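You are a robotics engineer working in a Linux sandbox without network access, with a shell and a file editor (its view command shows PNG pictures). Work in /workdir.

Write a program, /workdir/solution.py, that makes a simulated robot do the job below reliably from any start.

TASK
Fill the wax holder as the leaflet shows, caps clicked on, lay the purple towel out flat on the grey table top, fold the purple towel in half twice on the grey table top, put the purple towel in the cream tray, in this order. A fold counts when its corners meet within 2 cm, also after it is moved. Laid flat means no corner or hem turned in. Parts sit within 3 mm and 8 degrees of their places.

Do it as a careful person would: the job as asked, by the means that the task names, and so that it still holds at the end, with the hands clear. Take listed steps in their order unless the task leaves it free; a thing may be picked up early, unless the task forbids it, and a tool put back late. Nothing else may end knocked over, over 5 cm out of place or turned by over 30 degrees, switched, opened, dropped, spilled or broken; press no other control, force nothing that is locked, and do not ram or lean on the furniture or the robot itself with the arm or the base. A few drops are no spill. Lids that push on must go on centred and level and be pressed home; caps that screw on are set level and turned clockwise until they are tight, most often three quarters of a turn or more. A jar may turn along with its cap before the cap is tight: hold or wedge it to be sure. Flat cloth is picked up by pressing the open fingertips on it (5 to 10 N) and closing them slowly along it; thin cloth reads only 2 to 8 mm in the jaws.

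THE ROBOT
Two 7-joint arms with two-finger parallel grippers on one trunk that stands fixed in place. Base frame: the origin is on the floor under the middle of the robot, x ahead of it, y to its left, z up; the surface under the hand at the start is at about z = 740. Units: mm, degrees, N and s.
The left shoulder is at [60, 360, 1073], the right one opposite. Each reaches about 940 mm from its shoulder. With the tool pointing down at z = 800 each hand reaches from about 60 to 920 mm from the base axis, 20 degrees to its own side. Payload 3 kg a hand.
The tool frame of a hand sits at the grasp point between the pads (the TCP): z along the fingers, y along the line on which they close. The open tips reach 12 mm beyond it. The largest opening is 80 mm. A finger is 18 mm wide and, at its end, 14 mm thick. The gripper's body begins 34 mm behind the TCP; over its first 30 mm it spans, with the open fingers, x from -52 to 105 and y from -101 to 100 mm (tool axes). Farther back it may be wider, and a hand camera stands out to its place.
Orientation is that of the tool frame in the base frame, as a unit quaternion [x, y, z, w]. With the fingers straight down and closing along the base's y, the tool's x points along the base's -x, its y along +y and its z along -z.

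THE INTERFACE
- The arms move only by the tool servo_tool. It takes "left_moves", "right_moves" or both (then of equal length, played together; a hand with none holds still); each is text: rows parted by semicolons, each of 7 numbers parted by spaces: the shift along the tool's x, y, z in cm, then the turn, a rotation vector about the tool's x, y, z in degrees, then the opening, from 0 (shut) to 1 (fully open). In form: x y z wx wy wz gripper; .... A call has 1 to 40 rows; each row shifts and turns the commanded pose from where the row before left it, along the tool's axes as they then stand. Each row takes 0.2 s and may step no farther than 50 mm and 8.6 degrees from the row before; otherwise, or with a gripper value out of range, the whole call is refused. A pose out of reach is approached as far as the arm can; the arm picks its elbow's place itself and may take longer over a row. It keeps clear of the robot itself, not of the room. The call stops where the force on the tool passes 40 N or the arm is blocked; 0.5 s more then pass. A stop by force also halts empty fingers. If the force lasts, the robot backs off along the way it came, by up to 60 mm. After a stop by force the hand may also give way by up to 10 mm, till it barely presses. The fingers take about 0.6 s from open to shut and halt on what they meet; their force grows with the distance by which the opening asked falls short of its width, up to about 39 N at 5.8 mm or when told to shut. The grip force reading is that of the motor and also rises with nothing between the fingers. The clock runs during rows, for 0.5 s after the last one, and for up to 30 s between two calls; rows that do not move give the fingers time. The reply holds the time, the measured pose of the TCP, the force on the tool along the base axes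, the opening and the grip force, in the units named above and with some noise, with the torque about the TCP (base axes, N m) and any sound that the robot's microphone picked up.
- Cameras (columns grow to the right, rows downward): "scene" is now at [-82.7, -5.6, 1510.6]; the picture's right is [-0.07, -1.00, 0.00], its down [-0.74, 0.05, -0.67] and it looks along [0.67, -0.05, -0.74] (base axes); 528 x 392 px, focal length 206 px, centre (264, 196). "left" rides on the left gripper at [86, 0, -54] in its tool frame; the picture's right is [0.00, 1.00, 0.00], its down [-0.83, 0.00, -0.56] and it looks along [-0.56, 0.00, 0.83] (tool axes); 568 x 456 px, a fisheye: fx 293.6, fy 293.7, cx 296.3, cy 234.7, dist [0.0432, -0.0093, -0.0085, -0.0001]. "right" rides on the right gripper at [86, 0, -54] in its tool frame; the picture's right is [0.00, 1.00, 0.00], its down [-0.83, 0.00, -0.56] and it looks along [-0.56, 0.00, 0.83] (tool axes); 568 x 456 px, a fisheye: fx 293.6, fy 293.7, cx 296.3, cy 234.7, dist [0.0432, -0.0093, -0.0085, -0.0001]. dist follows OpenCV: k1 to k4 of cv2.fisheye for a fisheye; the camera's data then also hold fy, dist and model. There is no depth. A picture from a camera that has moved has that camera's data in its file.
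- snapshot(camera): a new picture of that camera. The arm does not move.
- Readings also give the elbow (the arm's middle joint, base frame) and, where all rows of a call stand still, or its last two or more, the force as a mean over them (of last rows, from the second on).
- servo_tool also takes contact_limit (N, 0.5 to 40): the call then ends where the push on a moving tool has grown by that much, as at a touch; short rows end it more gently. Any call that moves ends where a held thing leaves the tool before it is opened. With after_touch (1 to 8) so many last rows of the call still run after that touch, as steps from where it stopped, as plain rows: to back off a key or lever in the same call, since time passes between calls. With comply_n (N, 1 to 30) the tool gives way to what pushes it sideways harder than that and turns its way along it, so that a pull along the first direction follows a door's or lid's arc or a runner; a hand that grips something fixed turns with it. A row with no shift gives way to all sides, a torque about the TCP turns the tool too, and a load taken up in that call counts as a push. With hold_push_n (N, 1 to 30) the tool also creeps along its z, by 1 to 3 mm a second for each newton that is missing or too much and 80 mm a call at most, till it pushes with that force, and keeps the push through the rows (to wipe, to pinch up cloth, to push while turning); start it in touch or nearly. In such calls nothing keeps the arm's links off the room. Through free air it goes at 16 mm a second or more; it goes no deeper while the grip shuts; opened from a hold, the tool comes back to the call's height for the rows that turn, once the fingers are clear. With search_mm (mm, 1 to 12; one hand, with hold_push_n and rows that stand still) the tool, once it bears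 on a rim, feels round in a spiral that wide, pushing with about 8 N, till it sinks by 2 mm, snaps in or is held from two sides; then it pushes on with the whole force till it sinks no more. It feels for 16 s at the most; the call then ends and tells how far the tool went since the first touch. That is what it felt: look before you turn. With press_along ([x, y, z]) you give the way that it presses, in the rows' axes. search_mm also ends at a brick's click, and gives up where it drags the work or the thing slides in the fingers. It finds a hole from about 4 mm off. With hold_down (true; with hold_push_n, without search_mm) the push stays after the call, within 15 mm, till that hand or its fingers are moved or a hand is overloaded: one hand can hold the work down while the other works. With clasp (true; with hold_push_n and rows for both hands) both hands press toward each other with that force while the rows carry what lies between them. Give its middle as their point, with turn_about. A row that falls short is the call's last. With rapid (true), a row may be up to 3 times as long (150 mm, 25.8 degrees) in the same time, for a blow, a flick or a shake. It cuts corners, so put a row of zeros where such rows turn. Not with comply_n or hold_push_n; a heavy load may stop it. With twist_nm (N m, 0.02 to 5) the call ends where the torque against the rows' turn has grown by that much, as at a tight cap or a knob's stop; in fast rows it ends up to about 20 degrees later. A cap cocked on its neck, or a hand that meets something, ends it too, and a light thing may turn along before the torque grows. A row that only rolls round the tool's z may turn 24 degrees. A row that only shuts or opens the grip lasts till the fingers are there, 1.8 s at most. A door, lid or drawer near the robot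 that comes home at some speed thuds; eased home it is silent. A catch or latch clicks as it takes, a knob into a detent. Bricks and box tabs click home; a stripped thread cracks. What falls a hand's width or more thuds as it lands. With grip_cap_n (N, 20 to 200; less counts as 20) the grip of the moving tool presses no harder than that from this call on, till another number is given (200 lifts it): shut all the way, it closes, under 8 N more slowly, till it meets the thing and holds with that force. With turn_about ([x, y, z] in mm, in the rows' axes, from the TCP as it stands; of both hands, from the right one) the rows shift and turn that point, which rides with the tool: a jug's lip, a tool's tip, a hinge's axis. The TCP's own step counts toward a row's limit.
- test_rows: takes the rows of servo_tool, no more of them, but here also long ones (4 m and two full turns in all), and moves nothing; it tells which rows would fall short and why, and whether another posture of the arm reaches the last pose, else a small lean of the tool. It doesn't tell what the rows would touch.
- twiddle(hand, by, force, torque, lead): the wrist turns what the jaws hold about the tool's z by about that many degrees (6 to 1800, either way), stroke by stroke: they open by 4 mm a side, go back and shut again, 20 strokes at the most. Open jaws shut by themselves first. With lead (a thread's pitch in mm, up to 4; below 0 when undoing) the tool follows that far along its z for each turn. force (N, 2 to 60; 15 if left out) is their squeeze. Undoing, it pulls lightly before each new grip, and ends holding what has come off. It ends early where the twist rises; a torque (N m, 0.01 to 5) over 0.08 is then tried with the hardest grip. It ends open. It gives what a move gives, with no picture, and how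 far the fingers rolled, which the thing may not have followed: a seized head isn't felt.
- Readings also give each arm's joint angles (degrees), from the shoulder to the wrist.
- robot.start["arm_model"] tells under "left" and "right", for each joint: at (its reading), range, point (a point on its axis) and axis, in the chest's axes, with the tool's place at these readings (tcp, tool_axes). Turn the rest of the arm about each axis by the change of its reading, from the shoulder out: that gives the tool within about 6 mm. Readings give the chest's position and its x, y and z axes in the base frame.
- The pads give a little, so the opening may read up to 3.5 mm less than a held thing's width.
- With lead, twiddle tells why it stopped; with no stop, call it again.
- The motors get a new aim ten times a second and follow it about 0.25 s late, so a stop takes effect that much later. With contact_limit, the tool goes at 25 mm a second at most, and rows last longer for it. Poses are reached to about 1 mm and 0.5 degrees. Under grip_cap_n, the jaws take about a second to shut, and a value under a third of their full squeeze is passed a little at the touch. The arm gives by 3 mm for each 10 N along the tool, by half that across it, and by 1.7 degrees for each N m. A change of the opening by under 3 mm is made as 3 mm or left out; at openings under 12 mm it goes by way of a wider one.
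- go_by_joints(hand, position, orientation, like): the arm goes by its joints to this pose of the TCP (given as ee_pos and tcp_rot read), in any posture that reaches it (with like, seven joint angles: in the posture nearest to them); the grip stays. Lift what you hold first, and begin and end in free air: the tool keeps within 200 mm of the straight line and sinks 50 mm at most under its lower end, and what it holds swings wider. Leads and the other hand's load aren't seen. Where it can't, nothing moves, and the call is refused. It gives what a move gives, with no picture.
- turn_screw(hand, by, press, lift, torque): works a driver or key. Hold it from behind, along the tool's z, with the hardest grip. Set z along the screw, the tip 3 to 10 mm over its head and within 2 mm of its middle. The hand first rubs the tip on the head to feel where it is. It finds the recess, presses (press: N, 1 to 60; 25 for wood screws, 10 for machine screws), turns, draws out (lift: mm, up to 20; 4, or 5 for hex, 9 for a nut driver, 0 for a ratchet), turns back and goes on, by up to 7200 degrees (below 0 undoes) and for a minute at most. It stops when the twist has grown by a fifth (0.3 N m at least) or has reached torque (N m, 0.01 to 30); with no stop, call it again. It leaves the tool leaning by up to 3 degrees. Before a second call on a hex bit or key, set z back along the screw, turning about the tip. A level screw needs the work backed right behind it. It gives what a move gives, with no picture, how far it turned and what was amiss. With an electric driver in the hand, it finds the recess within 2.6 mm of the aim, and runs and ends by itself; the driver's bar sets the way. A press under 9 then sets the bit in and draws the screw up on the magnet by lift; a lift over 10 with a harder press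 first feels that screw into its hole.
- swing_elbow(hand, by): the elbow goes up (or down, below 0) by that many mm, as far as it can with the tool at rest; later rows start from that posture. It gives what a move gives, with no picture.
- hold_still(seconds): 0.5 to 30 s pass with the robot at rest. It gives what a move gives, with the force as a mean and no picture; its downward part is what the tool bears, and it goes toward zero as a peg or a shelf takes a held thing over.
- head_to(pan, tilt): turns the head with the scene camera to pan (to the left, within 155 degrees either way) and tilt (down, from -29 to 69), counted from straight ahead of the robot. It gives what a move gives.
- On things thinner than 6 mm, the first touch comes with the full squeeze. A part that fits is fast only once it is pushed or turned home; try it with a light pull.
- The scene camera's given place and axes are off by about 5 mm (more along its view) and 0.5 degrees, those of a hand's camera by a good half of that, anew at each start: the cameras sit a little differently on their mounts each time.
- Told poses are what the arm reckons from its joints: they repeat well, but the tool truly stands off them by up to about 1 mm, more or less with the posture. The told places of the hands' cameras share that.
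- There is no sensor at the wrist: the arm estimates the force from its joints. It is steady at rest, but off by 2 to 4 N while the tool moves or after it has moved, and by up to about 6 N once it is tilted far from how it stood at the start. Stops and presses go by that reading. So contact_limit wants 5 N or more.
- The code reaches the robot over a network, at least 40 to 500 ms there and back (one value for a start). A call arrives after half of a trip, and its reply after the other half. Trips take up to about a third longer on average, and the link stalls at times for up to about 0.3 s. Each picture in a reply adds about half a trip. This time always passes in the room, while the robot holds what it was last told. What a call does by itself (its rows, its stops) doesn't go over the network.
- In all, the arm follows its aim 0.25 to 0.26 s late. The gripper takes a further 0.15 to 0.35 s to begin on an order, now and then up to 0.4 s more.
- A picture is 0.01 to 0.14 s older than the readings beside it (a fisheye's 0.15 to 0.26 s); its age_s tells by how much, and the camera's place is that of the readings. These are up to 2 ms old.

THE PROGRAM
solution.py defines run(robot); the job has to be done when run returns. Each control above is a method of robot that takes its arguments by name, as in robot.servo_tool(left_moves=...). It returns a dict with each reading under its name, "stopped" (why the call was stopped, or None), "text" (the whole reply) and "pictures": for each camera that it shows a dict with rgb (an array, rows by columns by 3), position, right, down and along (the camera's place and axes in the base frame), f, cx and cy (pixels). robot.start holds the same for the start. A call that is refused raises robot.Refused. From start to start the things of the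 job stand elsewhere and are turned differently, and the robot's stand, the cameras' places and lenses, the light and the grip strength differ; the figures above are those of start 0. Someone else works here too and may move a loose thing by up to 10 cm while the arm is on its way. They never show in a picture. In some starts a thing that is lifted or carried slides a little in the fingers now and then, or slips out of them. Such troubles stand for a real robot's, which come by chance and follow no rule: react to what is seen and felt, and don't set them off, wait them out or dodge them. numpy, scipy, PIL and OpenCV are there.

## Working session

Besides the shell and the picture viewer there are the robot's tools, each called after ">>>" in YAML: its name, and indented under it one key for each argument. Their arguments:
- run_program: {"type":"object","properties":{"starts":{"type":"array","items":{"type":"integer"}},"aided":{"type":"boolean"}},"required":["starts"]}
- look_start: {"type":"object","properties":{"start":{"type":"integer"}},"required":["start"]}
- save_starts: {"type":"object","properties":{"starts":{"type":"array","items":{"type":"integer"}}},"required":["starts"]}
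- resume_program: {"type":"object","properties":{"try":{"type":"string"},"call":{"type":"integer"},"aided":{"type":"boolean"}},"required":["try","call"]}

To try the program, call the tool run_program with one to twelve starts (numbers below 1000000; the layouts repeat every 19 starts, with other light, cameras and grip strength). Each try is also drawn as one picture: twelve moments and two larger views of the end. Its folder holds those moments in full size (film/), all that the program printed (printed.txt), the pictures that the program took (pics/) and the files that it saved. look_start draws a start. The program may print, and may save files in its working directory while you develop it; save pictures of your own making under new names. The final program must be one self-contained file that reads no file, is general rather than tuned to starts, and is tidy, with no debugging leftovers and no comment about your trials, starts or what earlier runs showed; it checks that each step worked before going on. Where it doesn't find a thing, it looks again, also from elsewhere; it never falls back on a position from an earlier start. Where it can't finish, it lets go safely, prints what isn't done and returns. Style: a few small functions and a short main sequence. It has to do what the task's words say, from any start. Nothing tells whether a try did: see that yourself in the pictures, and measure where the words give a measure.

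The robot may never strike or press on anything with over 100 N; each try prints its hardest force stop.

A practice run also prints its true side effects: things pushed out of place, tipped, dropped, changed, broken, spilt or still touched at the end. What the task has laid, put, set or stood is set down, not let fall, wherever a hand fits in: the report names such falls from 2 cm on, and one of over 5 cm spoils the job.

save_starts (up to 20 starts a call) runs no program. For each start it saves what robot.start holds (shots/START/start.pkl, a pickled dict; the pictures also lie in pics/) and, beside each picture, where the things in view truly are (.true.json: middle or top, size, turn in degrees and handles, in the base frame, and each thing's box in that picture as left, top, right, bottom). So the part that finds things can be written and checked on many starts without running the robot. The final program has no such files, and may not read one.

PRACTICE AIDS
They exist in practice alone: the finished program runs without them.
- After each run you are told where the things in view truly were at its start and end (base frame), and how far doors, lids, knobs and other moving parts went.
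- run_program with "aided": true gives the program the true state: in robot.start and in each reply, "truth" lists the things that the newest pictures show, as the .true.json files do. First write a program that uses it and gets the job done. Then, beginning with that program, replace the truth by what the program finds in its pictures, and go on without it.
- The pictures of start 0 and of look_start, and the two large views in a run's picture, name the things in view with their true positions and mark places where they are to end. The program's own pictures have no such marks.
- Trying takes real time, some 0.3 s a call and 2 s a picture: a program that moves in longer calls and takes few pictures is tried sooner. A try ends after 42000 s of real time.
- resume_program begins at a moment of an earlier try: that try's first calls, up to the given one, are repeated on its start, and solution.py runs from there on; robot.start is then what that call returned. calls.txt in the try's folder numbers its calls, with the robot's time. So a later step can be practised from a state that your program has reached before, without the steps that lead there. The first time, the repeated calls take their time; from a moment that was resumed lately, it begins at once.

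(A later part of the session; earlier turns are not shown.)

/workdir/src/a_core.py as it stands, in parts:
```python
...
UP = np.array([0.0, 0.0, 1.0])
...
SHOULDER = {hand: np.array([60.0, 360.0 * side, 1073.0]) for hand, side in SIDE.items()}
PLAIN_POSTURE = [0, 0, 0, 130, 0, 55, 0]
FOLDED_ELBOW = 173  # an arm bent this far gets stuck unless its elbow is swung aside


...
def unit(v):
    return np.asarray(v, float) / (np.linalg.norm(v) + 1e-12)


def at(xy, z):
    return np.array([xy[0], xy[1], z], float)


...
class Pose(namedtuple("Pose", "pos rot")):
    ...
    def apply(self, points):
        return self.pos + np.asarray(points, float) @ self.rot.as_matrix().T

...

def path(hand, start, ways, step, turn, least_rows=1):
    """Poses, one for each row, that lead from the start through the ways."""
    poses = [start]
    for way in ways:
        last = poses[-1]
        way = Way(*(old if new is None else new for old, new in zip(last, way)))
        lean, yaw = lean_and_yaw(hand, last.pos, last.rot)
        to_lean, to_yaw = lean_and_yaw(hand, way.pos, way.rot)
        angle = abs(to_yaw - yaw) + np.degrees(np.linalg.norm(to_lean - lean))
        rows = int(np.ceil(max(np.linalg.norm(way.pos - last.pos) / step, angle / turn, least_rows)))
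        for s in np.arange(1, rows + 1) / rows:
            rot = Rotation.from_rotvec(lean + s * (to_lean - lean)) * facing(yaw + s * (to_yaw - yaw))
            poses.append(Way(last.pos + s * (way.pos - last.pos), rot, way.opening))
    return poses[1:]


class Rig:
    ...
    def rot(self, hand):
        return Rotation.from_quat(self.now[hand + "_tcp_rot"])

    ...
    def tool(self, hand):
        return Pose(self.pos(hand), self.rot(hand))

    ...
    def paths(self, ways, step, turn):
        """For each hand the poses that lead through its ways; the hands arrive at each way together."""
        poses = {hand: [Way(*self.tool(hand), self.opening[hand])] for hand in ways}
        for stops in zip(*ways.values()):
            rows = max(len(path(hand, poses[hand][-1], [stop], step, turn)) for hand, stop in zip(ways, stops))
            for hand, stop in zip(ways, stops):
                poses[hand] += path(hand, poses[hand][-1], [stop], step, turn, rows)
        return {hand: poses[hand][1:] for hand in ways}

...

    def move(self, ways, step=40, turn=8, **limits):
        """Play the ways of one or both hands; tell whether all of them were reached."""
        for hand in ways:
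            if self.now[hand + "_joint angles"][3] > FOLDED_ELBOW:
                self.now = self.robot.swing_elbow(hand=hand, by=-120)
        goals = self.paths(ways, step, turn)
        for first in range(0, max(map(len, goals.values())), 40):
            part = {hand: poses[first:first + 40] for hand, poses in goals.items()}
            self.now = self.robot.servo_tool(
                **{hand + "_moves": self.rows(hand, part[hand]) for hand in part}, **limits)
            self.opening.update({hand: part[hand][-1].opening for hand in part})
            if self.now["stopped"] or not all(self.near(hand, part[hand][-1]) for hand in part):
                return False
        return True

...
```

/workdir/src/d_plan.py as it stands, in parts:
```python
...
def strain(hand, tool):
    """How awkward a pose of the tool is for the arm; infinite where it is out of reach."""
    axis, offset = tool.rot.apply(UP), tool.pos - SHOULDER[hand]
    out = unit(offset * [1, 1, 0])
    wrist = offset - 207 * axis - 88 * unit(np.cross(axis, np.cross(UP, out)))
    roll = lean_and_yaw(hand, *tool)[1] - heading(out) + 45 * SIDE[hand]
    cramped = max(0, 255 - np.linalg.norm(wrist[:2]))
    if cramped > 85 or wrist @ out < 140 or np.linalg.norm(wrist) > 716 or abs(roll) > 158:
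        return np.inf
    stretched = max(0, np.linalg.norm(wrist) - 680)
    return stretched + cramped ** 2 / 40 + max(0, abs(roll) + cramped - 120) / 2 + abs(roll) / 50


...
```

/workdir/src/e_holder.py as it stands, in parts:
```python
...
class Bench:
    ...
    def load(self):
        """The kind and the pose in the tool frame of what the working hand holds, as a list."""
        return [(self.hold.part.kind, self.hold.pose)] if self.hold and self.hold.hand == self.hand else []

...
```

```bash
cd /workdir && cat src/e_holder.py
```

```text
# ---------------------------------------------------------------- the table

# Where the hands look over the table from: x, y, yaw and tilt.
STATIONS = [(540, 330, 0, -15), (720, 380, 0, -10), (680, 200, -90, -15), (700, 300, -170, -20),
            (560, 520, -90, -15), (500, 120, -30, -15), (640, -20, -30, -10), (800, 150, -20, 0)]
Hold = namedtuple("Hold", "hand part pose width side first_seen")


class Part:
    def __init__(self, kind, seat):
        self.kind, self.seat = kind, standing(seat[0], seat[1], 0, seat[2])
        self.pose, self.placed, self.snapped = None, False, not kind.hollow


class Bench:
    """What is known of the things on the table, and the one hand that works among them at a time."""

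    def __init__(self, rig):
        self.rig, self.hand = rig, "right"
        self.parts = [Part(*step) for step in STEPS]
        self.corner = self.holder = self.leaflet = self.tray = self.hold = self.towel = self.place = None
        self.cloth, self.views = np.zeros((0, 3)), []

    def tool(self):
        return self.rig.tool(self.hand)

    def load(self):
        """The kind and the pose in the tool frame of what the working hand holds, as a list."""
        return [(self.hold.part.kind, self.hold.pose)] if self.hold and self.hold.hand == self.hand else []

    def things(self, without=()):
        found = [(HOLDER, self.holder), (LEAFLET, self.leaflet), (TRAY, self.tray)]
        for part in self.parts:
            pose = self.holder * part.seat if part.placed else part.pose
            found.append((part.kind, None if part in without else pose))
        return [(kind, pose) for kind, pose in found if pose is not None and kind not in without]

    def in_view(self, without=()):
        """The things that may hide something in a picture, the held part too."""
        return self.things(without) + [(kind, self.tool() * pose) for kind, pose in self.load()]

    def space(self, without=(), hand=None):
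        points = [pose.apply(kind.skin) for kind, pose in self.things(without)]
        return Space(hand or self.hand, np.concatenate([self.cloth, *points]))

    def filled_holder(self):
        return Kind("holder", HOLDER.solids + [solid.shifted(part.seat.pos) for part in self.parts if part.placed
                                               for solid in part.kind.solids])

    def base_of(self, part):
        """The part that a cap goes on."""
        return next((other for other in self.parts[:self.parts.index(part)]
                     if np.allclose(other.seat.pos[:2], part.seat.pos[:2])), None)

    def route_to(self, end):
        return self.space().route(self.tool(), end, *[pose.apply(kind.skin) for kind, pose in self.load()])

    def move(self, ways, **limits):
        arrived = self.rig.move({self.hand: ways}, **{"step": 30, **limits})
        if self.load() and self.rig.width(self.hand) < 5:
            self.hold = None
            self.rig.wait(3)
            raise Surprise("the part slipped out")
        return arrived

    def follow(self, ways, **limits):
        if not self.move(ways, **limits):
            raise Surprise("the hand did not arrive")

    def rise(self):
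        self.move([Way(self.tool().pos + 30 * UP)], step=8)
        self.move([Way(at(self.tool().pos, max(self.tool().pos[2], ABOVE_PARTS + 25)))])

    def park(self):
        self.move(self.route_to(Pose(np.array([480.0, 520 * SIDE[self.hand], HIGH]), facing()))[:-1], step=45)
        if not self.load():
            self.rig.unwind(self.hand)

    def use(self, hand):
        """Give the table to one hand; the other waits at its side."""
        if hand != self.hand:
            self.park()
            self.hand = hand
        if self.rig.wound(hand) and not self.load():
            self.park()

    def look_from(self, tool):
        """A picture from a pose, or from above it where there is no room."""
        ways = self.route_to(tool)[:None if self.space().cost(tool, 80) < 25 else -1]
        self.move([ways[0], ways[1]._replace(opening=None if self.load() else 80), *ways[2:]], step=45)
        return self.rig.look(self.hand)

    def views_from(self, stations, height=HIGH):
        return [self.look_from(Pose(at(place, height), facing(yaw, tilt))) for *place, yaw, tilt in stations]


def calibrated(views, holder, things=(), slack=ON_TABLE):
    """Learn how a camera sits on its hand from its views of the holder; return the holder's pose."""
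    for _ in range(3):
        holder, score, _ = fit(views, HOLDER, holder, things, slack, calibrate=True)
    if score > 0.5:
        return holder
    views[0].mount[:] = 0


def calibrate_right(bench):
    for height in (950, 1000, HIGH):
        bench.use("right")
        out = (bench.holder.pos - SHOULDER["right"]) * [1, 1, 0]
        short = max(150, np.linalg.norm(out) - 700)
        x, y, _ = bench.holder.pos - short * unit(out)
        tilt = heading([height - 720, short + 86]) - 48
        views = bench.views_from([(x, y, heading(out) + turn, tilt) for turn in (-55, 0, 55)], height)
        if calibrated(views, bench.holder, bench.things([HOLDER]), np.zeros(6)):
            return
        survey(bench)
    raise Failed("the right hand's camera does not show the holder")


def find_tray(bench):
    """Find the tray by its light floor."""
    bench.use("right")
    x, views = max(bench.corner[0] + 230, 440), []
    for y in (-380, -260, -500):
        views += bench.views_from([(x, y, 0, -25), (x - 40, y + 50, 90, -25)])
        light = evidence(views, "white", 4) * (room_on_table(bench.corner, bench.things([TRAY])) > 24)
        outline = largest_patch(light > 0.35 * ndimage.uniform_filter(light, 25).max(), GRID)
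        middle, sides, yaw = cv2.minAreaRect(outline.astype(np.float32))
        if np.allclose(sorted(sides), [215, 255], atol=28):
            bench.tray = standing(*middle, wrap(yaw + 90 * (sides[0] < sides[1]), 180))
            return
    raise Failed("the tray can't be found")


def survey(bench, calibrate=False):
    """Find the holder and all things round it afresh, from more places if one of them is missing."""
    bench.use("left")
    for stations in (STATIONS[:4], STATIONS, STATIONS[3:]):
        views = bench.views_from(stations)
        missing = find_fixtures(bench, views)
        if calibrate and not missing:
            x, y = max(bench.holder.pos[0], 420), bench.holder.pos[1]
            near = bench.views_from([(x, y, -120, -10), (x, y, -10, -10)], ABOVE_PARTS + 15)
            bench.holder = calibrated(views + near, bench.holder)
        missing = missing or ("holder" if bench.holder is None else find_parts(bench, views))
        if not missing:
            return
    raise Failed("the %s can't be found" % missing)


def find_fixtures(bench, views):
    """Find the table's edge, the towel, the leaflet and the holder; name what is missing."""
    if bench.corner is None:
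        bench.corner = table_corner(views)
    bench.cloth = np.concatenate([
        np.insert(GRID[::3, ::3][evidence(views, "purple", height)[::3, ::3] > 0.6], 2, TABLE + height, axis=1)
        for height in LEVELS[:4]])
    leaflet, holder = search(views, LEAFLET, bench.corner, count=5), search(views, bench.filled_holder(), bench.corner)
    if leaflet.score > 0.25:
        bench.leaflet = leaflet.pose
    if holder.score > 0.35:
        bench.holder = holder.pose
    return "holder" if holder.score <= 0.35 else "leaflet" if bench.leaflet is None else None


def find_parts(bench, views):
    """Find the loose parts, the tall ones first; name one that is missing."""
    loose = [part for part in bench.parts if not part.placed and not (bench.hold and bench.hold.part is part)]
    for part in loose:
        part.pose = None
    for part in sorted(loose[::-1], key=lambda part: -part.kind.height):
        found = search(views, part.kind, bench.corner, bench.things())
        if found.score > (0.55 if part.kind.hollow else 0.4):
            part.pose = found.pose
    if loose and loose[0].pose is None and not bench.hold:
        loose[0].placed = on_its_seat(bench, loose[0], views)
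    return next((part.kind.name for part in loose if part.pose is None and not part.placed), None)


def on_its_seat(bench, part, views):
    """Whether the views show the part where it belongs."""
    seat, kind = bench.holder * part.seat, part.kind.in_shade
    found = fit(views, kind, seat, bench.things([part]), slack=[1, 1, 2, 1, 1, 1])
    off = (seat.inv() * found.pose).apply(kind.middle) - kind.middle
    return found.score > 0.3 and np.linalg.norm(off) < 4


# ---------------------------------------------------------------- the holder

def free_spots(bench, part, hand):
    """A few roomy places on the table within easy reach of the left hand and of the given one."""
    room = room_on_table(bench.corner, bench.things([part]))
    room = np.minimum(room, cKDTree(np.r_[bench.cloth[:, :2], [[0, 0]]]).query(GRID)[0])
    awkward = sum(abs(np.linalg.norm(GRID - SHOULDER[one][:2], axis=2) - 560).clip(130) for one in ("left", hand))
    worth = room.clip(max=120) + room / 100 - awkward / 3
    peaks = np.argwhere((worth == ndimage.maximum_filter(worth, 15)) & (room > 45))
    return [GRID[tuple(peak)] for peak in sorted(peaks, key=lambda peak: -worth[tuple(peak)])[:3]]


def best_hand(bench, part):
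    """The hand that reaches a part's seat most easily, and at what cost."""
    options = []
    for hand, extra in (("left", 0), ("right", 45)):
        space, seat = bench.space([part, bench.base_of(part)], hand), bench.holder * part.seat
        for grip in ways_to_hold(part.kind):
            if not grip.side and grip.cost + extra < min(options, default=[150])[0]:
                seatings = space.seatings(part.kind, grip.tool.inv(), grip.width, seat)
                options += [(grip.cost + cost + extra, hand) for cost, _ in seatings[:1]]
    return min(options, default=(np.inf, "left"))


def placings(bench, part, held, width, side, spots, detour):
    """Where the tool can leave a held part: on its seat or, dearer, on the table for a better grip."""
    seats = [] if side else bench.space([part, bench.base_of(part)]).seatings(
        part.kind, held, width, bench.holder * part.seat)
    tables = bench.space([part]).set_downs(part.kind, held, width, spots)
    return [(cost, tool, True) for cost, tool in seats[:3]] + [(cost + detour, tool, False) for cost, tool in tables[:2]]


def choose_grip(bench, part):
    """The easiest grip with which an arm can also go on to put the part down."""
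    least, seater = best_hand(bench, part)
    if np.isinf(least):
        raise Failed("the place of the %s can't be reached" % part.kind.name)
    spots = free_spots(bench, part, seater)[:1 if part.pose.tilt() < 45 else 3]
    for hand in sorted(SIDE, key=lambda hand: hand != seater):
        grips, plans = ranked(bench.space([part], hand).grips(part.kind, part.pose)), []
        if grips:
            bench.use(hand)
        for grip in grips:
            options = placings(bench, part, grip.tool.inv() * part.pose, grip.width, grip.side, spots, least + 110)
            plans += [(grip.cost + cost, grip, tool) for cost, tool, _ in options]
        for _, grip, tool in ranked(plans)[:40]:
            load = (grip.tool.inv() * part.pose).apply(part.kind.skin)
            if bench.rig.can(hand, bench.route_to(grip.tool) + bench.space([part]).route(grip.tool, tool, load)):
                return grip
    raise Failed("the %s can't be reached" % part.kind.name)


def held_pose(view, kind, pose):
    """A gripped part's pose in the tool frame, as the hand's camera sees it."""
    found = fit([view], kind.in_shade, view.tool * pose, slack=[0.5, 0.5, 0.5, 0, 0, 0], reaches=(6, 3, 2))
    return view.tool.inv() * found.pose


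def slide_of(view, kind, pose):
    """How far a gripped part has slid from a pose, down or along the fingers, in the tool frame."""
    start = view.tool * pose
    fits = [fit([view], kind.in_shade, frame * nudge([0, 0, by, 0, 0, 0]) * frame.inv() * start,
                slack=[0.1, 0.1, 1, 0, 0, 0], frame=frame, reaches=(4, 2))
            for frame in (Pose(start.pos, DOWN), view.tool) for by in range(0, 31, 3)]
    best = max(fits, key=lambda found: found.score)
    slide = view.tool.rot.inv().apply(best.pose.pos - start.pos)
    return slide * (best.score > fits[0].score + 0.1 or np.linalg.norm(fits[0].pose.pos - best.pose.pos) < 2)


def pick_up(bench, part):
    grip = choose_grip(bench, part)
    rig, hand, kind = bench.rig, bench.hand, part.kind
    top = part.pose.apply(kind.skin)[:, 2].max()
    ways = bench.route_to(grip.tool.raised(top + 30 - grip.tool.pos[2]))
    bench.follow([ways[0], ways[1]._replace(opening=grip.width + 14), *ways[2:]])
    turnable = not kind.round or 45 < part.pose.tilt() < 135
    found = fit([rig.look(hand)], kind, part.pose, bench.things([part]), slack=[5, 5, 0, 0, 0, 5 * turnable])
    if found.score < 0.3 or np.linalg.norm(found.pose.pos - part.pose.pos) > 8:
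        raise Surprise("the %s is not where it was" % kind.name)
    aim = found.pose * part.pose.inv() * grip.tool
    bench.follow([Way(at(aim.pos, rig.pos(hand)[2]), aim.rot), Way(aim.pos)], contact_limit=8)
    rig.stay([hand], 0)
    if abs(rig.width(hand) - grip.width) > 4:
        rig.stay([hand], grip.width + 14)
        raise Surprise("the %s is not in the jaws" % kind.name)
    view = rig.look(hand)
    off = aim.inv() * view.tool
    held = (aim * nudge(np.r_[off.pos, off.rot.as_rotvec(degrees=True)] * [1, 0, 1, 0, 1, 0])).inv() * found.pose
    bench.hold = Hold(hand, part, held, grip.width, grip.side, held_pose(view, kind, held))
    part.pose = None


def note_sliding(bench, view):
    hold = bench.hold
    slide = slide_of(view, hold.part.kind, hold.first_seen)
    if np.linalg.norm(slide) > 2:
        shift = Pose(slide, Rotation.identity())
        bench.hold = hold._replace(pose=shift * hold.pose, first_seen=shift * hold.first_seen)


def let_go(bench, room):
    bench.rig.stay([bench.hand], bench.hold.width + room)
    bench.hold = None
    bench.rise()


def set_on_table(bench, tool):
    bench.follow(bench.route_to(tool.raised(25)))
    bench.move([Way(*tool.raised(-5))], step=3, contact_limit=6)
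    let_go(bench, 20)


def seen_seat(bench, part, view):
    """Where the part is to go, from a close view of the holder and, for a cap, of the part below it."""
    found = fit([view], HOLDER, bench.holder, bench.in_view([HOLDER]), slack=[5, 5, 0, 0, 0, 3])
    if found.score < 0.4 or np.linalg.norm(found.pose.pos - bench.holder.pos) > 10:
        raise Surprise("the holder is not where it was")
    bench.holder, base = found.pose, bench.base_of(part)
    if not base:
        return bench.holder * part.seat
    below = fit([view], base.kind, bench.holder * base.seat, bench.in_view([base]),
                slack=[0.3, 0.3, 0, 0, 0, 0.5], reaches=(4, 2))
    return below.pose * base.seat.inv() * part.seat


def aim_at(seat, hold, tool):
    """The pose of the tool, turned as little as may be, that puts the held part on the seat."""
    spin = heading((seat.inv() * tool * hold.pose).rot.apply([1, 0, 0]))
    return seat * standing(0, 0, spin if hold.part.kind.round else spin - wrap(spin, 180), 0) * hold.pose.inv()


def lower_in(bench, part, tool):
    """Lower the held part onto its seat, trying a little aside where it meets a rim."""
    rig, base = bench.rig, bench.base_of(part)
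    rim = (base.seat.pos[2] + base.kind.height if base else HOLDER.height) - part.seat.pos[2]
    for aside in ((0, 0), (0, 0), (1.6, 0), (-1.6, 0), (0, 1.6), (0, -1.6), (3.2, 0), (-3.2, 0)):
        bench.follow([Way(*tool.raised(rim + 6))], step=15)
        tool = aim_at(seen_seat(bench, part, rig.look(bench.hand)), bench.hold, tool)
        aim = Pose(tool.pos + about("z", heading(tool.rot.apply([1, 0, 0]))).apply([*aside, 0]), tool.rot)
        bench.follow([Way(*aim.raised(rim + 4))])
        bench.move([Way(*aim.raised(-2))], step=3, contact_limit=9)
        if bench.tool().pos[2] < tool.pos[2] + (rim - 4 if base else 8):
            return
        bench.move([Way(at(bench.tool().pos, tool.pos[2] + rim + 35))], step=10)
        note_sliding(bench, rig.look(bench.hand))
        tool = aim_at(bench.holder * part.seat, bench.hold, tool)
    raise Surprise("the %s does not go in" % part.kind.name)


def press(bench, force):
    """Press straight down; tell whether a cap snapped home."""
    snapped = bench.rig.heard("snap")
    bench.rig.stay([bench.hand], rows=8, hold_push_n=force, press_along=bench.tool().rot.inv().apply(-UP).tolist())
    return snapped or bench.rig.heard("snap")


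def put_down(bench):
    """Put the held part on its seat or, where this grip does not allow that, on the table."""
    hand, part, held, width, side, _ = bench.hold
    bench.use(hand)
    least, seater = best_hand(bench, part)
    options = ranked(placings(bench, part, held, width, side, free_spots(bench, part, seater), min(least, 150) + 110))
    tool, seated = next(((tool, seated) for _, tool, seated in options if bench.rig.can(hand, bench.route_to(tool))),
                        (None, False))
    if tool is None:
        raise Failed("there is no place for the %s" % part.kind.name)
    bench.follow(bench.route_to(tool)[:-1])
    view = bench.rig.look(hand)
    note_sliding(bench, view)
    if not seated:
        set_on_table(bench, (tool * held * bench.hold.pose.inv()))
        return survey(bench)
    lower_in(bench, part, aim_at(seen_seat(bench, part, view), bench.hold, tool))
    part.snapped = part.snapped or press(bench, 26)
    let_go(bench, 8)
    part.placed = on_its_seat(bench, part, [bench.rig.look(hand)]) or not part.snapped
    if not part.placed:
        raise Surprise("the %s does not sit right" % part.kind.name)


def press_cap_home(bench, part):
    """Press a cap that sits loose with the shut fingertips, till it snaps or is felt to be home."""
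    bench.use(best_hand(bench, part)[1])
    seat = bench.holder * part.seat
    tips = Pose((part.kind.height + 12) * UP, facing())
    for _, tool in bench.space([part, bench.base_of(part)]).seatings(part.kind, tips.inv(), 0, seat)[:1]:
        ways = bench.route_to(tool.raised(30))
        bench.follow([ways[0], ways[1]._replace(opening=0), *ways[2:]])
        bench.move([Way(*tool.raised(-4))], step=3, contact_limit=6)
        part.snapped = press(bench, 30)
        bench.rise()
    part.placed = on_its_seat(bench, part, [bench.look_from(bench.tool())])
    if not part.placed:
        raise Surprise("the %s does not sit right" % part.kind.name)


def fill_holder(bench):
    for part in bench.parts:
        lost = False
        for _ in range(12):
            try:
                if lost:
                    lost = survey(bench)
                if not part.placed:
                    if not bench.hold:
                        pick_up(bench, part)
                    put_down(bench)
                if part.placed and not part.snapped:
                    press_cap_home(bench, part)
            except Surprise as surprise:
                print("looking again:", surprise)
                lost = True
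            if part.placed and part.snapped:
                break
        else:
            raise Failed("the %s is not in its place" % part.kind.name)
```

```bash
cd /workdir && cat src/c_vision.py; for f in dev/b.sh dev/tw.py dev/x5.py dev/x7.py dev/ov.sh dev/t.sh; do echo "## $f"; cat $f; done
```

```text
# ---------------------------------------------------------------- seeing

# Middle of the hue, its tolerance and the least saturation.
HUES = {"yellow": (42, 13, 0.62), "wood": (30, 14, 0.33), "pink": (344, 20, 0.25),
        "green": (132, 35, 0.25), "blue": (210, 20, 0.25), "purple": (268, 26, 0.18)}
LIT_FROM_ABOVE = ("white", "dark")
CELL = 4.0
GRID = np.stack(np.meshgrid(np.arange(140, 1200, CELL), np.arange(-700, 800, CELL), indexing="ij"), -1)
LEVELS = (8, 22, 40, 62, 88)
ON_TABLE = np.array([30, 30, 0, 0, 0, 30])
MOUNT_SLACK = np.array([3, 3, 6, 0.3, 0.3, 0.3])


def sample(image, pixels):
    flat = pixels.reshape(-1, pixels.shape[-2], 2).astype(np.float32)
    values = cv2.remap(image, flat, None, cv2.INTER_LINEAR, borderMode=cv2.BORDER_REPLICATE)
    return values.reshape(pixels.shape[:-1] + image.shape[2:])


def light_of(rgb):
    """The colour cast of a picture and the brightness of what is grey in it."""
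    pixels, cast = rgb[::3, ::3][rgb[::3, ::3].max(2) > 45], 1
    hues = pixels / pixels.mean(1, keepdims=True)
    for tolerance in (0.24, 0.18, 0.14):
        spread = np.ptp(hues / cast, axis=1)
        grey = spread < max(tolerance, np.percentile(spread, 20))
        cast = np.median(hues[grey], axis=0)
    return cast, np.median(pixels[grey])


class View:
    """A picture from a hand's camera; mount is the correction of the camera's told place."""

    def __init__(self, picture, tool, opening, mount):
        self.lens, self.tool, self.mount, self.maps = picture, tool, mount, {}
        axes = np.array([picture["right"], picture["down"], picture["along"]], float)
        self.told = Pose(np.array(picture["position"], float), Rotation.from_matrix(axes.T))
        self.hand = [block(low - [1, 1, 0], high + 1) for low, high in [BODY[0], *fingers(opening + 2)]]
        rgb = picture["rgb"].astype(np.float32)
        soft = cv2.GaussianBlur(rgb, (0, 0), 0.9)
        cast, self.level = light_of(soft)
        self.rgb, self.soft = rgb / cast, soft / cast

    def camera(self, change=np.zeros(6)):
        return self.told * nudge(self.mount + change)

    def project(self, points, change=np.zeros(6)):
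        local = self.camera(change).inv().apply(points)
        radius = np.hypot(local[..., 0], local[..., 1]) + 1e-9
        angle = np.arctan2(radius, local[..., 2]).clip(max=1.3)
        scale = angle * np.polyval([*self.lens["dist"][::-1], 1], angle ** 2) / radius
        focal, centre = [self.lens["f"], self.lens["fy"]], [self.lens["cx"], self.lens["cy"]]
        return local[..., :2] * scale[..., None] * focal + centre

    def sees(self, points, things=()):
        """Whether each point is in the picture and hidden neither by the hand nor by the things."""
        pixels, eye = self.project(points), self.camera().pos
        seen = ((pixels > 5) & (pixels < np.array(self.rgb.shape[1::-1]) - 6)).all(1)
        seen &= np.linalg.norm(pixels - [self.lens["cx"], self.lens["cy"]], axis=1) < 1.03 * self.lens["f"]
        for solids, pose in [(self.hand, self.tool)] + [(kind.solids, pose) for kind, pose in things]:
            into = pose.inv()
            for solid in solids:
                seen[seen] = ~solid.blocks(into.apply(eye), into.apply(points[seen]))
        return seen

    def likeness(self, colour):
        """How much each pixel has of a colour: about 0 on the table and 1 on a thing of that colour."""
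        if colour not in self.maps:
            low, high = self.soft.min(2), self.soft.max(2)
            if colour in ("dark", "shaded"):
                value = -np.log(high + 8) / 0.45
            elif colour == "rim":
                value = cv2.morphologyEx(np.log(high + 8), cv2.MORPH_TOPHAT, np.ones((7, 7))) / 0.2 - 0.2
            elif colour == "grey":
                value = (high - low < 0.1 * high + 2) & (abs(np.log((high + 1) / self.level) + 0.1) < 0.5)
            elif colour == "white":
                around = cv2.medianBlur(high.clip(0, 255).astype(np.uint8), 131)
                value = (np.log((low + 8) / (np.minimum(around, self.level) + 8)) / 0.45).clip(0)
            else:
                middle, tolerance, least = HUES[colour]
                hue = cv2.cvtColor(self.soft, cv2.COLOR_RGB2HSV)[..., 0]
                value = (2.5 * (1 - abs(wrap(hue - middle)) / tolerance)).clip(0, 1)
                value *= (((high - low) / (high + 4) - least) / 0.2 + 0.5).clip(0, 1)
            self.maps[colour] = value.astype(np.float32)
        return self.maps[colour]

    def level_plane(self, grid, height):
        """Where a grid's points at a height above the table are in the picture, and which are seen."""
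        key = (*grid[0, 0], height)
        if key not in self.maps:
            points = np.dstack([grid, np.full(grid.shape[:2], TABLE + height)])
            seen = self.sees(points[1::3, 1::3].reshape(-1, 3)).reshape(points[1::3, 1::3].shape[:2])
            seen = cv2.resize(seen.astype(np.uint8), grid.shape[1::-1], interpolation=cv2.INTER_NEAREST)
            self.maps[key] = self.project(points), seen
        return self.maps[key]


def evidence(views, colour, height):
    """The mean likeness that the views give to the grid's points at a height."""
    total, count = 0, 0
    for view in views:
        pixels, seen = view.level_plane(GRID, height)
        total, count = total + seen * sample(view.likeness(colour), pixels).clip(max=1.4), count + seen
    return (total / np.maximum(count, 1.5)).astype(np.float32)


def outline_in(view, solid, pose, things):
    """The marks on a solid's outline that a view shows, and the outward direction at each in the picture."""
    eye = pose.inv().apply(view.camera().pos)
    shown = solid.normals @ eye > solid.offsets
    if solid.colour in LIT_FROM_ABOVE:
        shown &= pose.rot.apply(solid.normals)[:, 2] > 0.3
    if solid.colour == "rim":
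        shown &= solid.normals[:, 2] < -0.9
    first, second = shown[solid.faces].T
    chosen = np.flatnonzero(first != second)
    chosen = chosen[view.sees(pose.apply(solid.marks[chosen]), things)]
    marks, faces = solid.marks[chosen], solid.faces[chosen]
    one, other = solid.normals[faces[:, 0]], solid.normals[faces[:, 1]]
    run = np.cross(one, other) * np.where(first[chosen], 1, -1)[:, None]
    along = view.project(pose.apply(marks + run)) - view.project(pose.apply(marks))
    return marks, along[:, ::-1] * [-1, 1] / np.linalg.norm(along, axis=1)[:, None]


def find_edges(view, colour, pixels, outward, reach):
    """Look along the outward directions for where a colour ends: how far off, and how plainly."""
    steps = np.arange(-reach - 2.5, reach + 2.6, 0.5)
    line = pixels[:, None] + steps[:, None] * outward[:, None]
    likeness = sample(view.likeness(colour), line)
    drop = (likeness[:, 1:-9] - likeness[:, 9:-1] + likeness[:, 3:-7] - likeness[:, 7:-3]) / 1.7
    drop = abs(drop) if colour == "shaded" else likeness[:, 5:-5] / 2 if colour == "rim" else drop
    best = (drop * (1 - 0.4 * (steps[5:-5] / reach) ** 2)).argmax(1)
    index = np.arange(len(best))
    window = sample(view.rgb, line)[index[:, None], best[:, None] + np.arange(11)]
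    inside, outside = window[:, :2].mean(1, keepdims=True), window[:, -2:].mean(1, keepdims=True)
    share = ((window - outside) * (inside - outside)).sum(2) / (((inside - outside) ** 2).sum(2) + 1e-6)
    off = steps[best + 5] + (share.sum(1) / 2 - 2.75).clip(-2, 2) * (colour != "rim")
    return off, (drop[index, best] / 0.4 - 0.25).clip(0, 1)


def matches(views, kind, pose, things, reach):
    """For each view and solid: its marks, their outward directions, the edges found and their weights."""
    found = []
    for view, solid in product(views, [solid for solid in kind.solids if solid.colour]):
        marks, outward = outline_in(view, solid, pose, [(kind, pose), *things])
        if len(marks):
            pixels = view.project(pose.apply(marks))
            off, weight = find_edges(view, solid.colour, pixels, outward, reach)
            found.append((view, marks, outward, pixels + off[:, None] * outward, weight))
    return found


def misses(found, pose, change=np.zeros(6)):
    return np.concatenate([((view.project(pose.apply(marks), change) - edges) * outward).sum(1)
                           for view, marks, outward, edges, _ in found])


Fit = namedtuple("Fit", "pose score seen")


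def fit(views, kind, pose, things=(), slack=ON_TABLE, frame=None, reaches=(12, 8, 4, 2), calibrate=False):
    """Draw a thing's pose to the edges in the views, within the slack along and about a frame's axes.

    The score is the share of its visible outline that meets an edge; seen counts the marks on that outline.
    """
    frame = frame or Pose(pose.apply(kind.middle), about("z", 0))
    slack = np.r_[slack, MOUNT_SLACK * calibrate]
    free, state, local = np.flatnonzero(slack), np.zeros(12), frame.inv() * pose

    def moved(by):
        return frame * nudge(by[:6]) * local

    for reach in reaches:
        found = matches(views, kind, moved(state), things, reach)
        if not found:
            return Fit(pose, 0.0, 0)
        plain = np.concatenate([match[-1] for match in found])
        miss = misses(found, moved(state), state[6:])
        slopes = np.array([misses(found, moved(state + step), (state + step)[6:]) - miss
                           for step in 0.1 * np.eye(12)[free]]).T / 0.1
        step, firmness = np.zeros(len(free)), 1 / slack[free] ** 2
        for spread in reach * np.array([1, 0.5, 0.25, 0.25]):
            weight = plain / (1 + ((miss + slopes @ step) / spread) ** 2) / max(spread, 1.5) ** 2
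            step = -np.linalg.solve(slopes.T * weight @ slopes + np.diag(firmness),
                                    slopes.T * weight @ miss + firmness * state[free])
        state[free] += step
    if calibrate:
        views[0].mount += state[6:]
    return Fit(moved(state), np.mean(plain * np.exp(-((miss + slopes @ step) / 1.6) ** 2)), len(plain))


def largest_patch(mask, grid):
    """The outline of the largest patch in a mask, as points of the mask's grid."""
    opened = cv2.morphologyEx(mask.astype(np.uint8), cv2.MORPH_OPEN, np.ones((3, 3)))
    outlines = cv2.findContours(opened, cv2.RETR_EXTERNAL, cv2.CHAIN_APPROX_NONE)[0]
    cells = max(outlines, key=cv2.contourArea, default=np.zeros((1, 1, 2), int))[:, 0]
    return grid[cells[:, 1], cells[:, 0]]


def table_corner(views):
    """The x of the table's near edge and the y of its left edge."""
    def first_step(grey):
        steps = [grey[i:i + 20].mean() / 2 + grey[i:i + 4].mean() - grey[i - 4:i].mean() for i in range(4, 130)]
        return 4 + int(np.argmax(steps))

    grey = evidence(views, "grey", 0)
    row = first_step(grey[:, abs(GRID[0, :, 1] - 200) < 250].mean(1))
    return GRID[row, -1 - first_step(grey[row + 10:row + 80, ::-1].mean(0))] + [-CELL / 2, CELL / 2]


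def guesses(views, kind, rest, room, count):
    """The likeliest poses of a thing that rests in a given way, where there is room for it."""
    body = kind.solids[0]
    top = rest.apply(body.corners)[:, 2].max() - TABLE
    heights = [h for h in LEVELS if h < top]
    if body.colour in ("white", "rim"):
        heights = heights[-1:] if top < 50 else heights[:1]
    half = int(np.linalg.norm(rest.apply(kind.skin)[:, :2], axis=1).max() / CELL) + 4
    patch = np.stack(np.mgrid[-half:half + 1, -half:half + 1], -1) * CELL
    layers = [evidence(views, body.colour, h) for h in heights]
    upright = rest.tilt() < 1
    yaws = np.arange(-90, 90, 4 if half > 25 else 15)
    if kind is LEAFLET or kind.round and upright:
        yaws = np.arange(-20, 21, 2) if kind is LEAFLET else [0]
    scores = np.zeros((len(yaws), *GRID.shape[:2]), np.float32)
    for (i, yaw), (height, layer) in product(enumerate(yaws), zip(heights, layers)):
        points = np.dstack([patch, np.full(patch.shape[:2], TABLE + height)])
        shape = (body.depth((standing(0, 0, yaw, 0) * rest).inv().apply(points)) > 0).astype(np.uint8)
        inner, outer = shape - cv2.erode(shape, np.ones((7, 7))), cv2.dilate(shape, np.ones((7, 7))) - shape
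        if kind is LEAFLET:
            inner[half:], outer[half:] = 0, 0
        scores[i] += cv2.filter2D(layer, -1, inner / inner.sum() - outer / outer.sum()) / len(heights)
    best = scores.max(0) * (room > 0.45 * np.ptp(rest.apply(body.corners)[:, :2], axis=0).min())
    peaks = np.argwhere((best == ndimage.maximum_filter(best, 9)) & (best > max(0.08, best.max() / 3)))
    turns = (0, 180) if body.colour == "wood" or not upright else (0,) if len(yaws) != 12 else (0, 30, -30, 90)
    for (i, j), turn in product(sorted(peaks, key=lambda peak: -best[tuple(peak)])[:count], turns):
        yield standing(*GRID[i, j], yaws[scores[:, i, j].argmax()] + turn, 0) * rest


def room_on_table(corner, things):
    """For each cell of the grid, how far it is from the table's edges and from the things."""
    area = (abs(GRID - corner - TABLE_SIZE * [0.5, -0.5]) < TABLE_SIZE / 2 + 10).all(2).astype(np.uint8)
    for kind, pose in things:
        cells = (pose.apply(kind.skin)[:, 1::-1] - GRID[0, 0, ::-1]) / CELL
        cv2.fillConvexPoly(area, cv2.convexHull(np.round(cells).astype(np.int32)), 0)
    return ndimage.distance_transform_edt(area) * CELL


def search(views, kind, corner, things=(), count=3):
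    """The best fit of a thing that lies anywhere on the table, clear of the other things."""
    room = room_on_table(corner, things)
    fits = [fit(views, kind, pose, things, reaches=(12, 8, 4))
            for rest in kind.rests for pose in guesses(views, kind, rest, room, count)]
    fits = sorted((found for found in fits if found.seen >= 20), key=lambda found: -found.score)[:4]
    fits = [fit(views, kind, found.pose, things, reaches=(6, 3, 2)) for found in fits]
    return max(fits, key=lambda found: found.score, default=Fit(None, 0.0, 0))
## dev/b.sh
cd /workdir; cat src/a_core.py src/b_things.py src/c_vision.py src/d_plan.py src/e_*.py src/f_*.py src/g_*.py dev/hook.py dev/truthy.py dev/run1.py "$@" 2>/dev/null > solution.py; python3 -c "import solution"
## dev/tw.py
def own(rig=None):
    t = [t for t in SPY[0].truth if 'towel' in t['name']]
    return (np.array(t[0]['own_corners']), t[0].get('lies_open')) if t else (None, None)
def ri(a): return str(np.round(np.asarray(a, float)).astype(int).tolist()).replace(' ', '')
_ov = overlook
def overlook(bench, height=4):
    o = _ov(bench, height); c = corners_in(o); t, op = own()
    s = 'OVER d%03d seen %s sides %s area %.3f' % (SPY[0].k, ri(c), ri(sides_of(c)), cv2.contourArea(o.astype(np.float32)) / 409 / 296)
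    if t is not None: s += ' own %s open %s' % (ri(t), op)
    if t is not None: s += ' gaps %s' % ri([np.linalg.norm((t[i] - t[j])[:2]) for i in range(4) for j in range(i)])
    LOG(s)
    if LOUD: print(s)
    return o
_hp = hem_poses
def hem_poses(corners, *a):
    t, op = own(); s = '  hem %s own %s' % (ri(corners), None if t is None else ri(t)); LOG(s); return _hp(corners, *a)
trace('choose_corners', lambda a, r: [(h, '%.0f' % t.doubt, ri(t.point), ri(heading(t.outward)), m) for h, t, m in r])
trace('lies_flat', lambda a, r: r)
for n in ('pinch', 'hang', 'take_corners', 'towel_place', 'draw_nearer'): trace(n, lambda a, r: r)
def resumed(robot, folder=None):
    import glob
    folder = folder or sorted(glob.glob('../*_start%d/state.pkl' % start_no()))[0].split('/')[1]
    SPY.append(Spy(robot)); rig = Rig(SPY[0]); bench = Bench(rig)
    st = pickle.load(open('../%s/state.pkl' % folder, 'rb'))
    P = lambda p: None if p is None else Pose(p[0], Rotation.from_quat(p[1]))
    bench.corner = np.array([st[0], 600.]) if np.ndim(st[0]) == 0 else st[0]
    bench.holder, bench.leaflet, bench.tray = map(P, st[1:4]); rig.mount.update(st[4])
    for p in bench.parts: p.placed = p.snapped = True
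    bench.towel = np.array([bench.corner[0] + 190, bench.tray.pos[1] + 340])
    bench.place = towel_place(bench)
    return bench

_rel = release
def release(bench, hands, *a):
    if PICS:
        for h in hands: bench.rig.look(h)
    rig = bench.rig; LOG('REL d%03d %s' % (SPY[0].k, [(ri(rig.pos(h)), rig.width(h)) for h in hands]))
    _rel(bench, hands, *a)
PICS = False

LOUD = False
_carry = carry
def carry(bench, ways, **k):
    r = _carry(bench, ways, **k)
    if PICS == 2:
        for h in ways: bench.rig.look(h)
    return r
## dev/x5.py
def dump(bench, name='state.pkl'):
    tp = lambda p: None if p is None else (p.pos, p.rot.as_quat())
    pickle.dump((bench.corner, tp(bench.holder), tp(bench.leaflet), tp(bench.tray), bench.rig.mount, SPY[0].n, SPY[0].k, bench.cloth), open(name, 'wb'))
def stage(name):
    f = globals()[name]
    def g(bench, *a):
        r = f(bench, *a); s = '== %s ok call %d t%.0f' % (name, SPY[0].n, bench.rig.now['time']); print(s); LOG(s); dump(bench); return r
    globals()[name] = g
for n in ('fill_holder', 'lay_flat', 'fold', 'spin', 'put_in_tray'): stage(n)
_run = run
def run(robot):
    SPY.append(Spy(robot)); _run(SPY[0])
    t, op = own()
    if t is not None: print('END own', ri(t), 'gaps', ri([np.linalg.norm((t[i] - t[j])[:2]) for i in range(4) for j in range(i)]))
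## dev/x7.py
def run(robot):
    bench = resumed(robot); bench.cloth = at(bench.towel, 750)[None]
    try: put_towel_away(bench)
    except (Failed, Surprise) as e: print(repr(e))
    leave(bench)
    t, op = own()
    if t is not None: print('END own', ri(t), 'gaps', ri([np.linalg.norm((t[i] - t[j])[:2]) for i in range(4) for j in range(i)]))
## dev/ov.sh
# usage: ov.sh run_folder...   short towel history
for d in "$@"; do echo "## $d"; grep -E "^   # (OVER|choose_corners|==|.*RAISED|hang |draw_nearer .*True|REL)|stopped in|out of reach|left the tool" runs/$d/log.txt | grep -v "test_rows\|changed by as much" | sed -n '/fill_holder ok\|OVER/,$p' | sed -E 's/^   # //; s/seen .* sides/sides/; s/own .* open/open/; s/ [0-9.]+s / /; s/choose_corners/cc/; s/\x27//g; s/F\[.* t[0-9.]+ //' | grep -v "${X:-^REL}" | cut -c1-${W:-190}; done
## dev/t.sh
cd /workdir; cat src/a_core.py src/b_things.py src/c_vision.py src/d_plan.py src/e_*.py src/f_*.py src/g_*.py dev/data.py dev/truthy.py ${1:-/tmp/m.py} 2>/dev/null > /tmp/t_$$.py; [ $# -gt 0 ] && shift; OMP_NUM_THREADS=1 OPENBLAS_NUM_THREADS=1 python3 /tmp/t_$$.py "$@"
```

```bash
cd /workdir && python3 - <<'EOF'
import re
p='src/a_core.py'; s=open(p).read()
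s=s.replace('''FOLDED_ELBOW = 173  # an arm bent this far gets stuck unless its elbow is swung aside
''','''LEAST_REACH = 222.0  # from the shoulder to the wrist, with the elbow all but fully bent
''')
s=s.replace('''        for hand in ways:
            if self.now[hand + "_joint angles"][3] > FOLDED_ELBOW:
                self.now = self.robot.swing_elbow(hand=hand, by=-120)
''','')
s=s.replace('''def path(hand, start, ways''','''def wrist_of(hand, tool):
    """Where the wrist is for a pose of the tool, counted from the shoulder."""
    axis, offset = tool.rot.apply(UP), tool.pos - SHOULDER[hand]
    return offset - 207 * axis - 88 * unit(np.cross(axis, np.cross(UP, offset)))


def uncramped(hand, way):
    """A way, shifted away from the shoulder if the elbow can't bend enough for it."""
    wrist = wrist_of(hand, way)
    short = np.sqrt(max(0, LEAST_REACH ** 2 - wrist[2] ** 2)) - np.linalg.norm(wrist[:2])
    return way._replace(pos=way.pos + max(0, short) * unit(at(wrist, 0)))


def path(hand, start, ways''')
s=s.replace('''        return {hand: poses[hand][1:] for hand in ways}''','''        return {hand: [uncramped(hand, pose) for pose in poses[hand][1:]] for hand in ways}''')
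s=s.replace("def move(self, ways, step=40,","def move(self, ways, step=34,")
open(p,'w').write(s)
p='src/d_plan.py'; s=open(p).read()
s=s.replace('''    axis, offset = tool.rot.apply(UP), tool.pos - SHOULDER[hand]
    out = unit(offset * [1, 1, 0])
    wrist = offset - 207 * axis - 88 * unit(np.cross(axis, np.cross(UP, out)))
''','''    wrist, out = wrist_of(hand, tool), unit(at(tool.pos - SHOULDER[hand], 0))
''')
s=s.replace("if cramped > 85 or wrist @ out < 140 or np.linalg.norm(wrist) > 716 or abs(roll) > 158:","if wrist @ out < 170 or not LEAST_REACH < np.linalg.norm(wrist) < 716 or abs(roll) > 158:")
open(p,'w').write(s)
p='src/e_holder.py'; s=open(p).read()
s=s.replace(", step=45)",")").replace('{"step": 30, **limits}','limits').replace("**limits)\n        if self.load()","**limits)\n        if self.load()")
open(p,'w').write(s)
EOF
grep -n "step" src/e_holder.py | head -20; grep -n "def move" -A3 src/e_holder.py; sh dev/b.sh dev/tw.py dev/x5.py dev/x7.py
```

```text
22:        self.parts = [Part(*step) for step in STEPS]
73:        self.move([Way(self.tool().pos + 30 * UP)], step=8)
298:    bench.move([Way(*tool.raised(-5))], step=3, contact_limit=6)
326:        bench.follow([Way(*tool.raised(rim + 6))], step=15)
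330:        bench.move([Way(*aim.raised(-2))], step=3, contact_limit=9)
333:        bench.move([Way(at(bench.tool().pos, tool.pos[2] + rim + 35))], step=10)
378:        bench.move([Way(*tool.raised(-4))], step=3, contact_limit=6)
60:    def move(self, ways, **limits):
61-        arrived = self.rig.move({self.hand: ways}, **limits)
62-        if self.load() and self.rig.width(self.hand) < 5:
63-            self.hold = None
```

>>> resume_program:
  try: "049_start183"
  call: 276
  aided: true

```text
start 183: the program ran to its end; ended at 1593 s after 466 calls; force stops 0; side effects: none; picture: runs/053_start183/film.png
truly, at the start (base frame, mm): wooden holder middle [448.0, 165.0, 757.0], turned -1.0 degrees; yellow wax cartridge middle [567.0, 313.0, 800.0], turned -175.0 degrees; pink wax cartridge middle [760.0, 365.0, 800.0], turned -33.0 degrees; green oil bottle middle [639.0, 441.0, 788.0], turned -133.0 degrees; blue talc shaker middle [692.0, 276.0, 780.0], turned -173.0 degrees; cartridge cap middle [809.0, 297.0, 753.0], turned 166.0 degrees; cartridge cap middle [625.0, 125.0, 753.0], turned -76.0 degrees; talc cap middle [446.0, 298.0, 748.0], turned 98.0 degrees; purple towel middle [500.0, -66.0, 769.0], its own corners [[436.0, -130.0, 743.0], [536.0, -70.0, 744.0], [603.0, 44.0, 754.0], [366.0, -45.0, 743.0]], 27% lying open; grey table top top [660.0, -50.0, 740.0], turned -90.0 degrees; cream tray inside top [465.0, -385.0, 744.0], turned -90.0 degrees; waxing leaflet middle [808.0, 13.0, 873.0], turned -91.0 degrees; cream tray middle [465.0, -385.0, 754.0], turned -90.0 degrees
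truly, at the end (base frame, mm): wooden holder middle [448.0, 165.0, 757.0], turned -1.0 degrees; yellow wax cartridge middle [413.0, 198.0, 806.0], turned 179.0 degrees; pink wax cartridge middle [485.0, 197.0, 806.0], turned 179.0 degrees; green oil bottle middle [411.0, 138.0, 794.0], turned 175.0 degrees; blue talc shaker middle [484.0, 137.0, 786.0], turned -108.0 degrees; cartridge cap middle [413.0, 198.0, 859.0], turned 179.0 degrees; cartridge cap middle [485.0, 197.0, 859.0], turned 179.0 degrees; talc cap middle [484.0, 137.0, 825.0], turned 123.0 degrees; purple towel middle [458.0, -75.0, 744.0], its own corners [[608.0, -259.0, 743.0], [692.0, 24.0, 743.0], [296.0, 82.0, 758.0], [306.0, -194.0, 750.0]], 88% lying open; grey table top top [660.0, -50.0, 740.0], turned -90.0 degrees; cream tray inside top [465.0, -385.0, 744.0], turned -90.0 degrees; cream tray middle [465.0, -385.0, 754.0], turned -90.0 degrees
Failed('the towel does not lie flat')
END own [[284,-200,746],[310,76,748],[622,123,744],[624,-119,789]] gaps [277,468,316,350,370,242]
```

```bash
cd /workdir && sh dev/ov.sh 053_start183 | head -70
```

```text
## 053_start183
OVER d002 sides [122,154,149,226] area 0.247 open 0.27 gaps [117,241,132,110,172,253]
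cc [(left, 11, [601,41], 25, 1), (right, 10, [367,-46], 171, -1)]
hang 239.2
OVER d006 sides [285,413,287,398] area 0.997 open 0.98 gaps [285,507,387,414,477,288]
cc [(left, 12, [309,78], 128, 1), (right, 11, [283,-206], -138, -1)]
hang 240.0
OVER d010 sides [275,411,290,398] area 0.974 open 0.96 gaps [294,497,388,412,485,277]
cc [(left, 9, [303,82], 137, 1), (right, 19, [287,-192], -150, -1)]
95 servo_tool {} | l n27 [337.1,42.4,966.1] [left hand out of reach, approached as far as the arm can: row 12 (row 12: joint 6, 7 at its end (1 is at the shoulder); short by 5.0 mm and 1.0 d
96 servo_tool {contact_limit: 5} | l n40 [338.9,43.3,967.5] [left hand out of reach, approached as far as the arm can: row 3 (row 3: joint 6, 7 at its end (1 is at the shoulder); short by 4.
hang 207.5
97 servo_tool {} | l n40 [344.6,42.7,968.8] [left hand out of reach, approached as far as the arm can: row 1 (row 1: joint 5, 6, 7 at its end (1 is at the shoulder); short by 9.0 mm and 1.0 
98 servo_tool {} | l n14 [345.9,42.8,966.2] [left hand out of reach, approached as far as the arm can: row 1 (row 1: joint 5, 6, 7 at its end (1 is at the shoulder); short by 13.0 mm and 2.0
99 servo_tool {} | l n11 [332.9,43.3,972.9] [left hand out of reach, approached as far as the arm can: row 4 (row 4: joint 6, 7 at its end (1 is at the shoulder); short by 5.0 mm and 0.0 deg
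100 servo_tool {} | l n6 [334.5,43.3,972.0] [left hand out of reach, approached as far as the arm can: row 2 (row 2: joint 6, 7 at its end (1 is at the shoulder); short by 32.0 mm and 6.0 de
OVER d014 sides [276,301,280,315] area 0.771 open 0.79 gaps [295,443,330,244,342,263]
cc [(right, 22, [327,-210], -125, -1), (left, 10, [284,64], 127, 1)]
105 servo_tool {} | l n20 [334.6,43.6,973.4] [left hand out of reach, approached as far as the arm can: row 1 (row 1: joint 6, 7 at its end (1 is at the shoulder); short by 28.0 mm and 0.0 d
hang 245.79999999999998
OVER d018 sides [285,355,292,358] area 0.910 open 0.9 gaps [295,472,359,299,394,278]
cc [(left, 12, [673,44], 38, -1), (right, 10, [640,-246], -53, 1)]
hang 221.3
OVER d022 sides [250,417,295,346] area 0.884 open 0.88 gaps [263,473,323,416,448,298]
cc [(right, 10, [701,-176], -36, 1), (left, 8, [644,112], 60, -1)]
hang 224.0
OVER d026 sides [245,372,294,416] area 0.899 open 0.89 gaps [297,471,415,334,462,266]
cc [(left, 10, [702,36], 33, -1), (right, 9, [626,-248], -62, 1)]
hang 230.2
OVER d030 sides [264,415,293,352] area 0.921 open 0.93 gaps [255,477,372,417,483,295]
cc [(right, 7, [696,-155], -34, 1), (left, 10, [623,129], 62, -1)]
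hang 229.39999999999998
OVER d034 sides [240,365,293,416] area 0.921 open 0.93 gaps [297,473,414,398,496,237]
cc [(left, 10, [698,31], 32, -1), (right, 10, [624,-252], -60, 1)]
hang 230.9
OVER d038 sides [264,411,290,348] area 0.882 open 0.88 gaps [284,469,306,410,444,294]
cc [(right, 7, [687,-143], -32, 1), (left, 9, [600,134], 67, -1)]
hang 231.7
OVER d042 sides [259,362,293,400] area 0.882 open 0.88 gaps [296,456,382,320,452,283]
cc [(left, 11, [697,37], 34, -1), (right, 10, [628,-248], -60, 1)]
hang 228.7
OVER d046 sides [261,410,291,353] area 0.888 open 0.88 gaps [278,470,303,412,439,295]
cc [(right, 7, [689,-145], -32, 1), (left, 10, [603,133], 67, -1)]
hang 230.7
OVER d050 sides [243,366,293,417] area 0.928 open 0.94 gaps [296,475,415,397,496,240]
cc [(left, 7, [698,30], 34, -1), (right, 10, [625,-254], -60, 1)]
hang 231.5
OVER d054 sides [257,410,292,352] area 0.881 open 0.88 gaps [276,467,306,413,444,295]
cc [(right, 8, [690,-141], -32, 1), (left, 9, [604,138], 66, -1)]
hang 227.39999999999998
```

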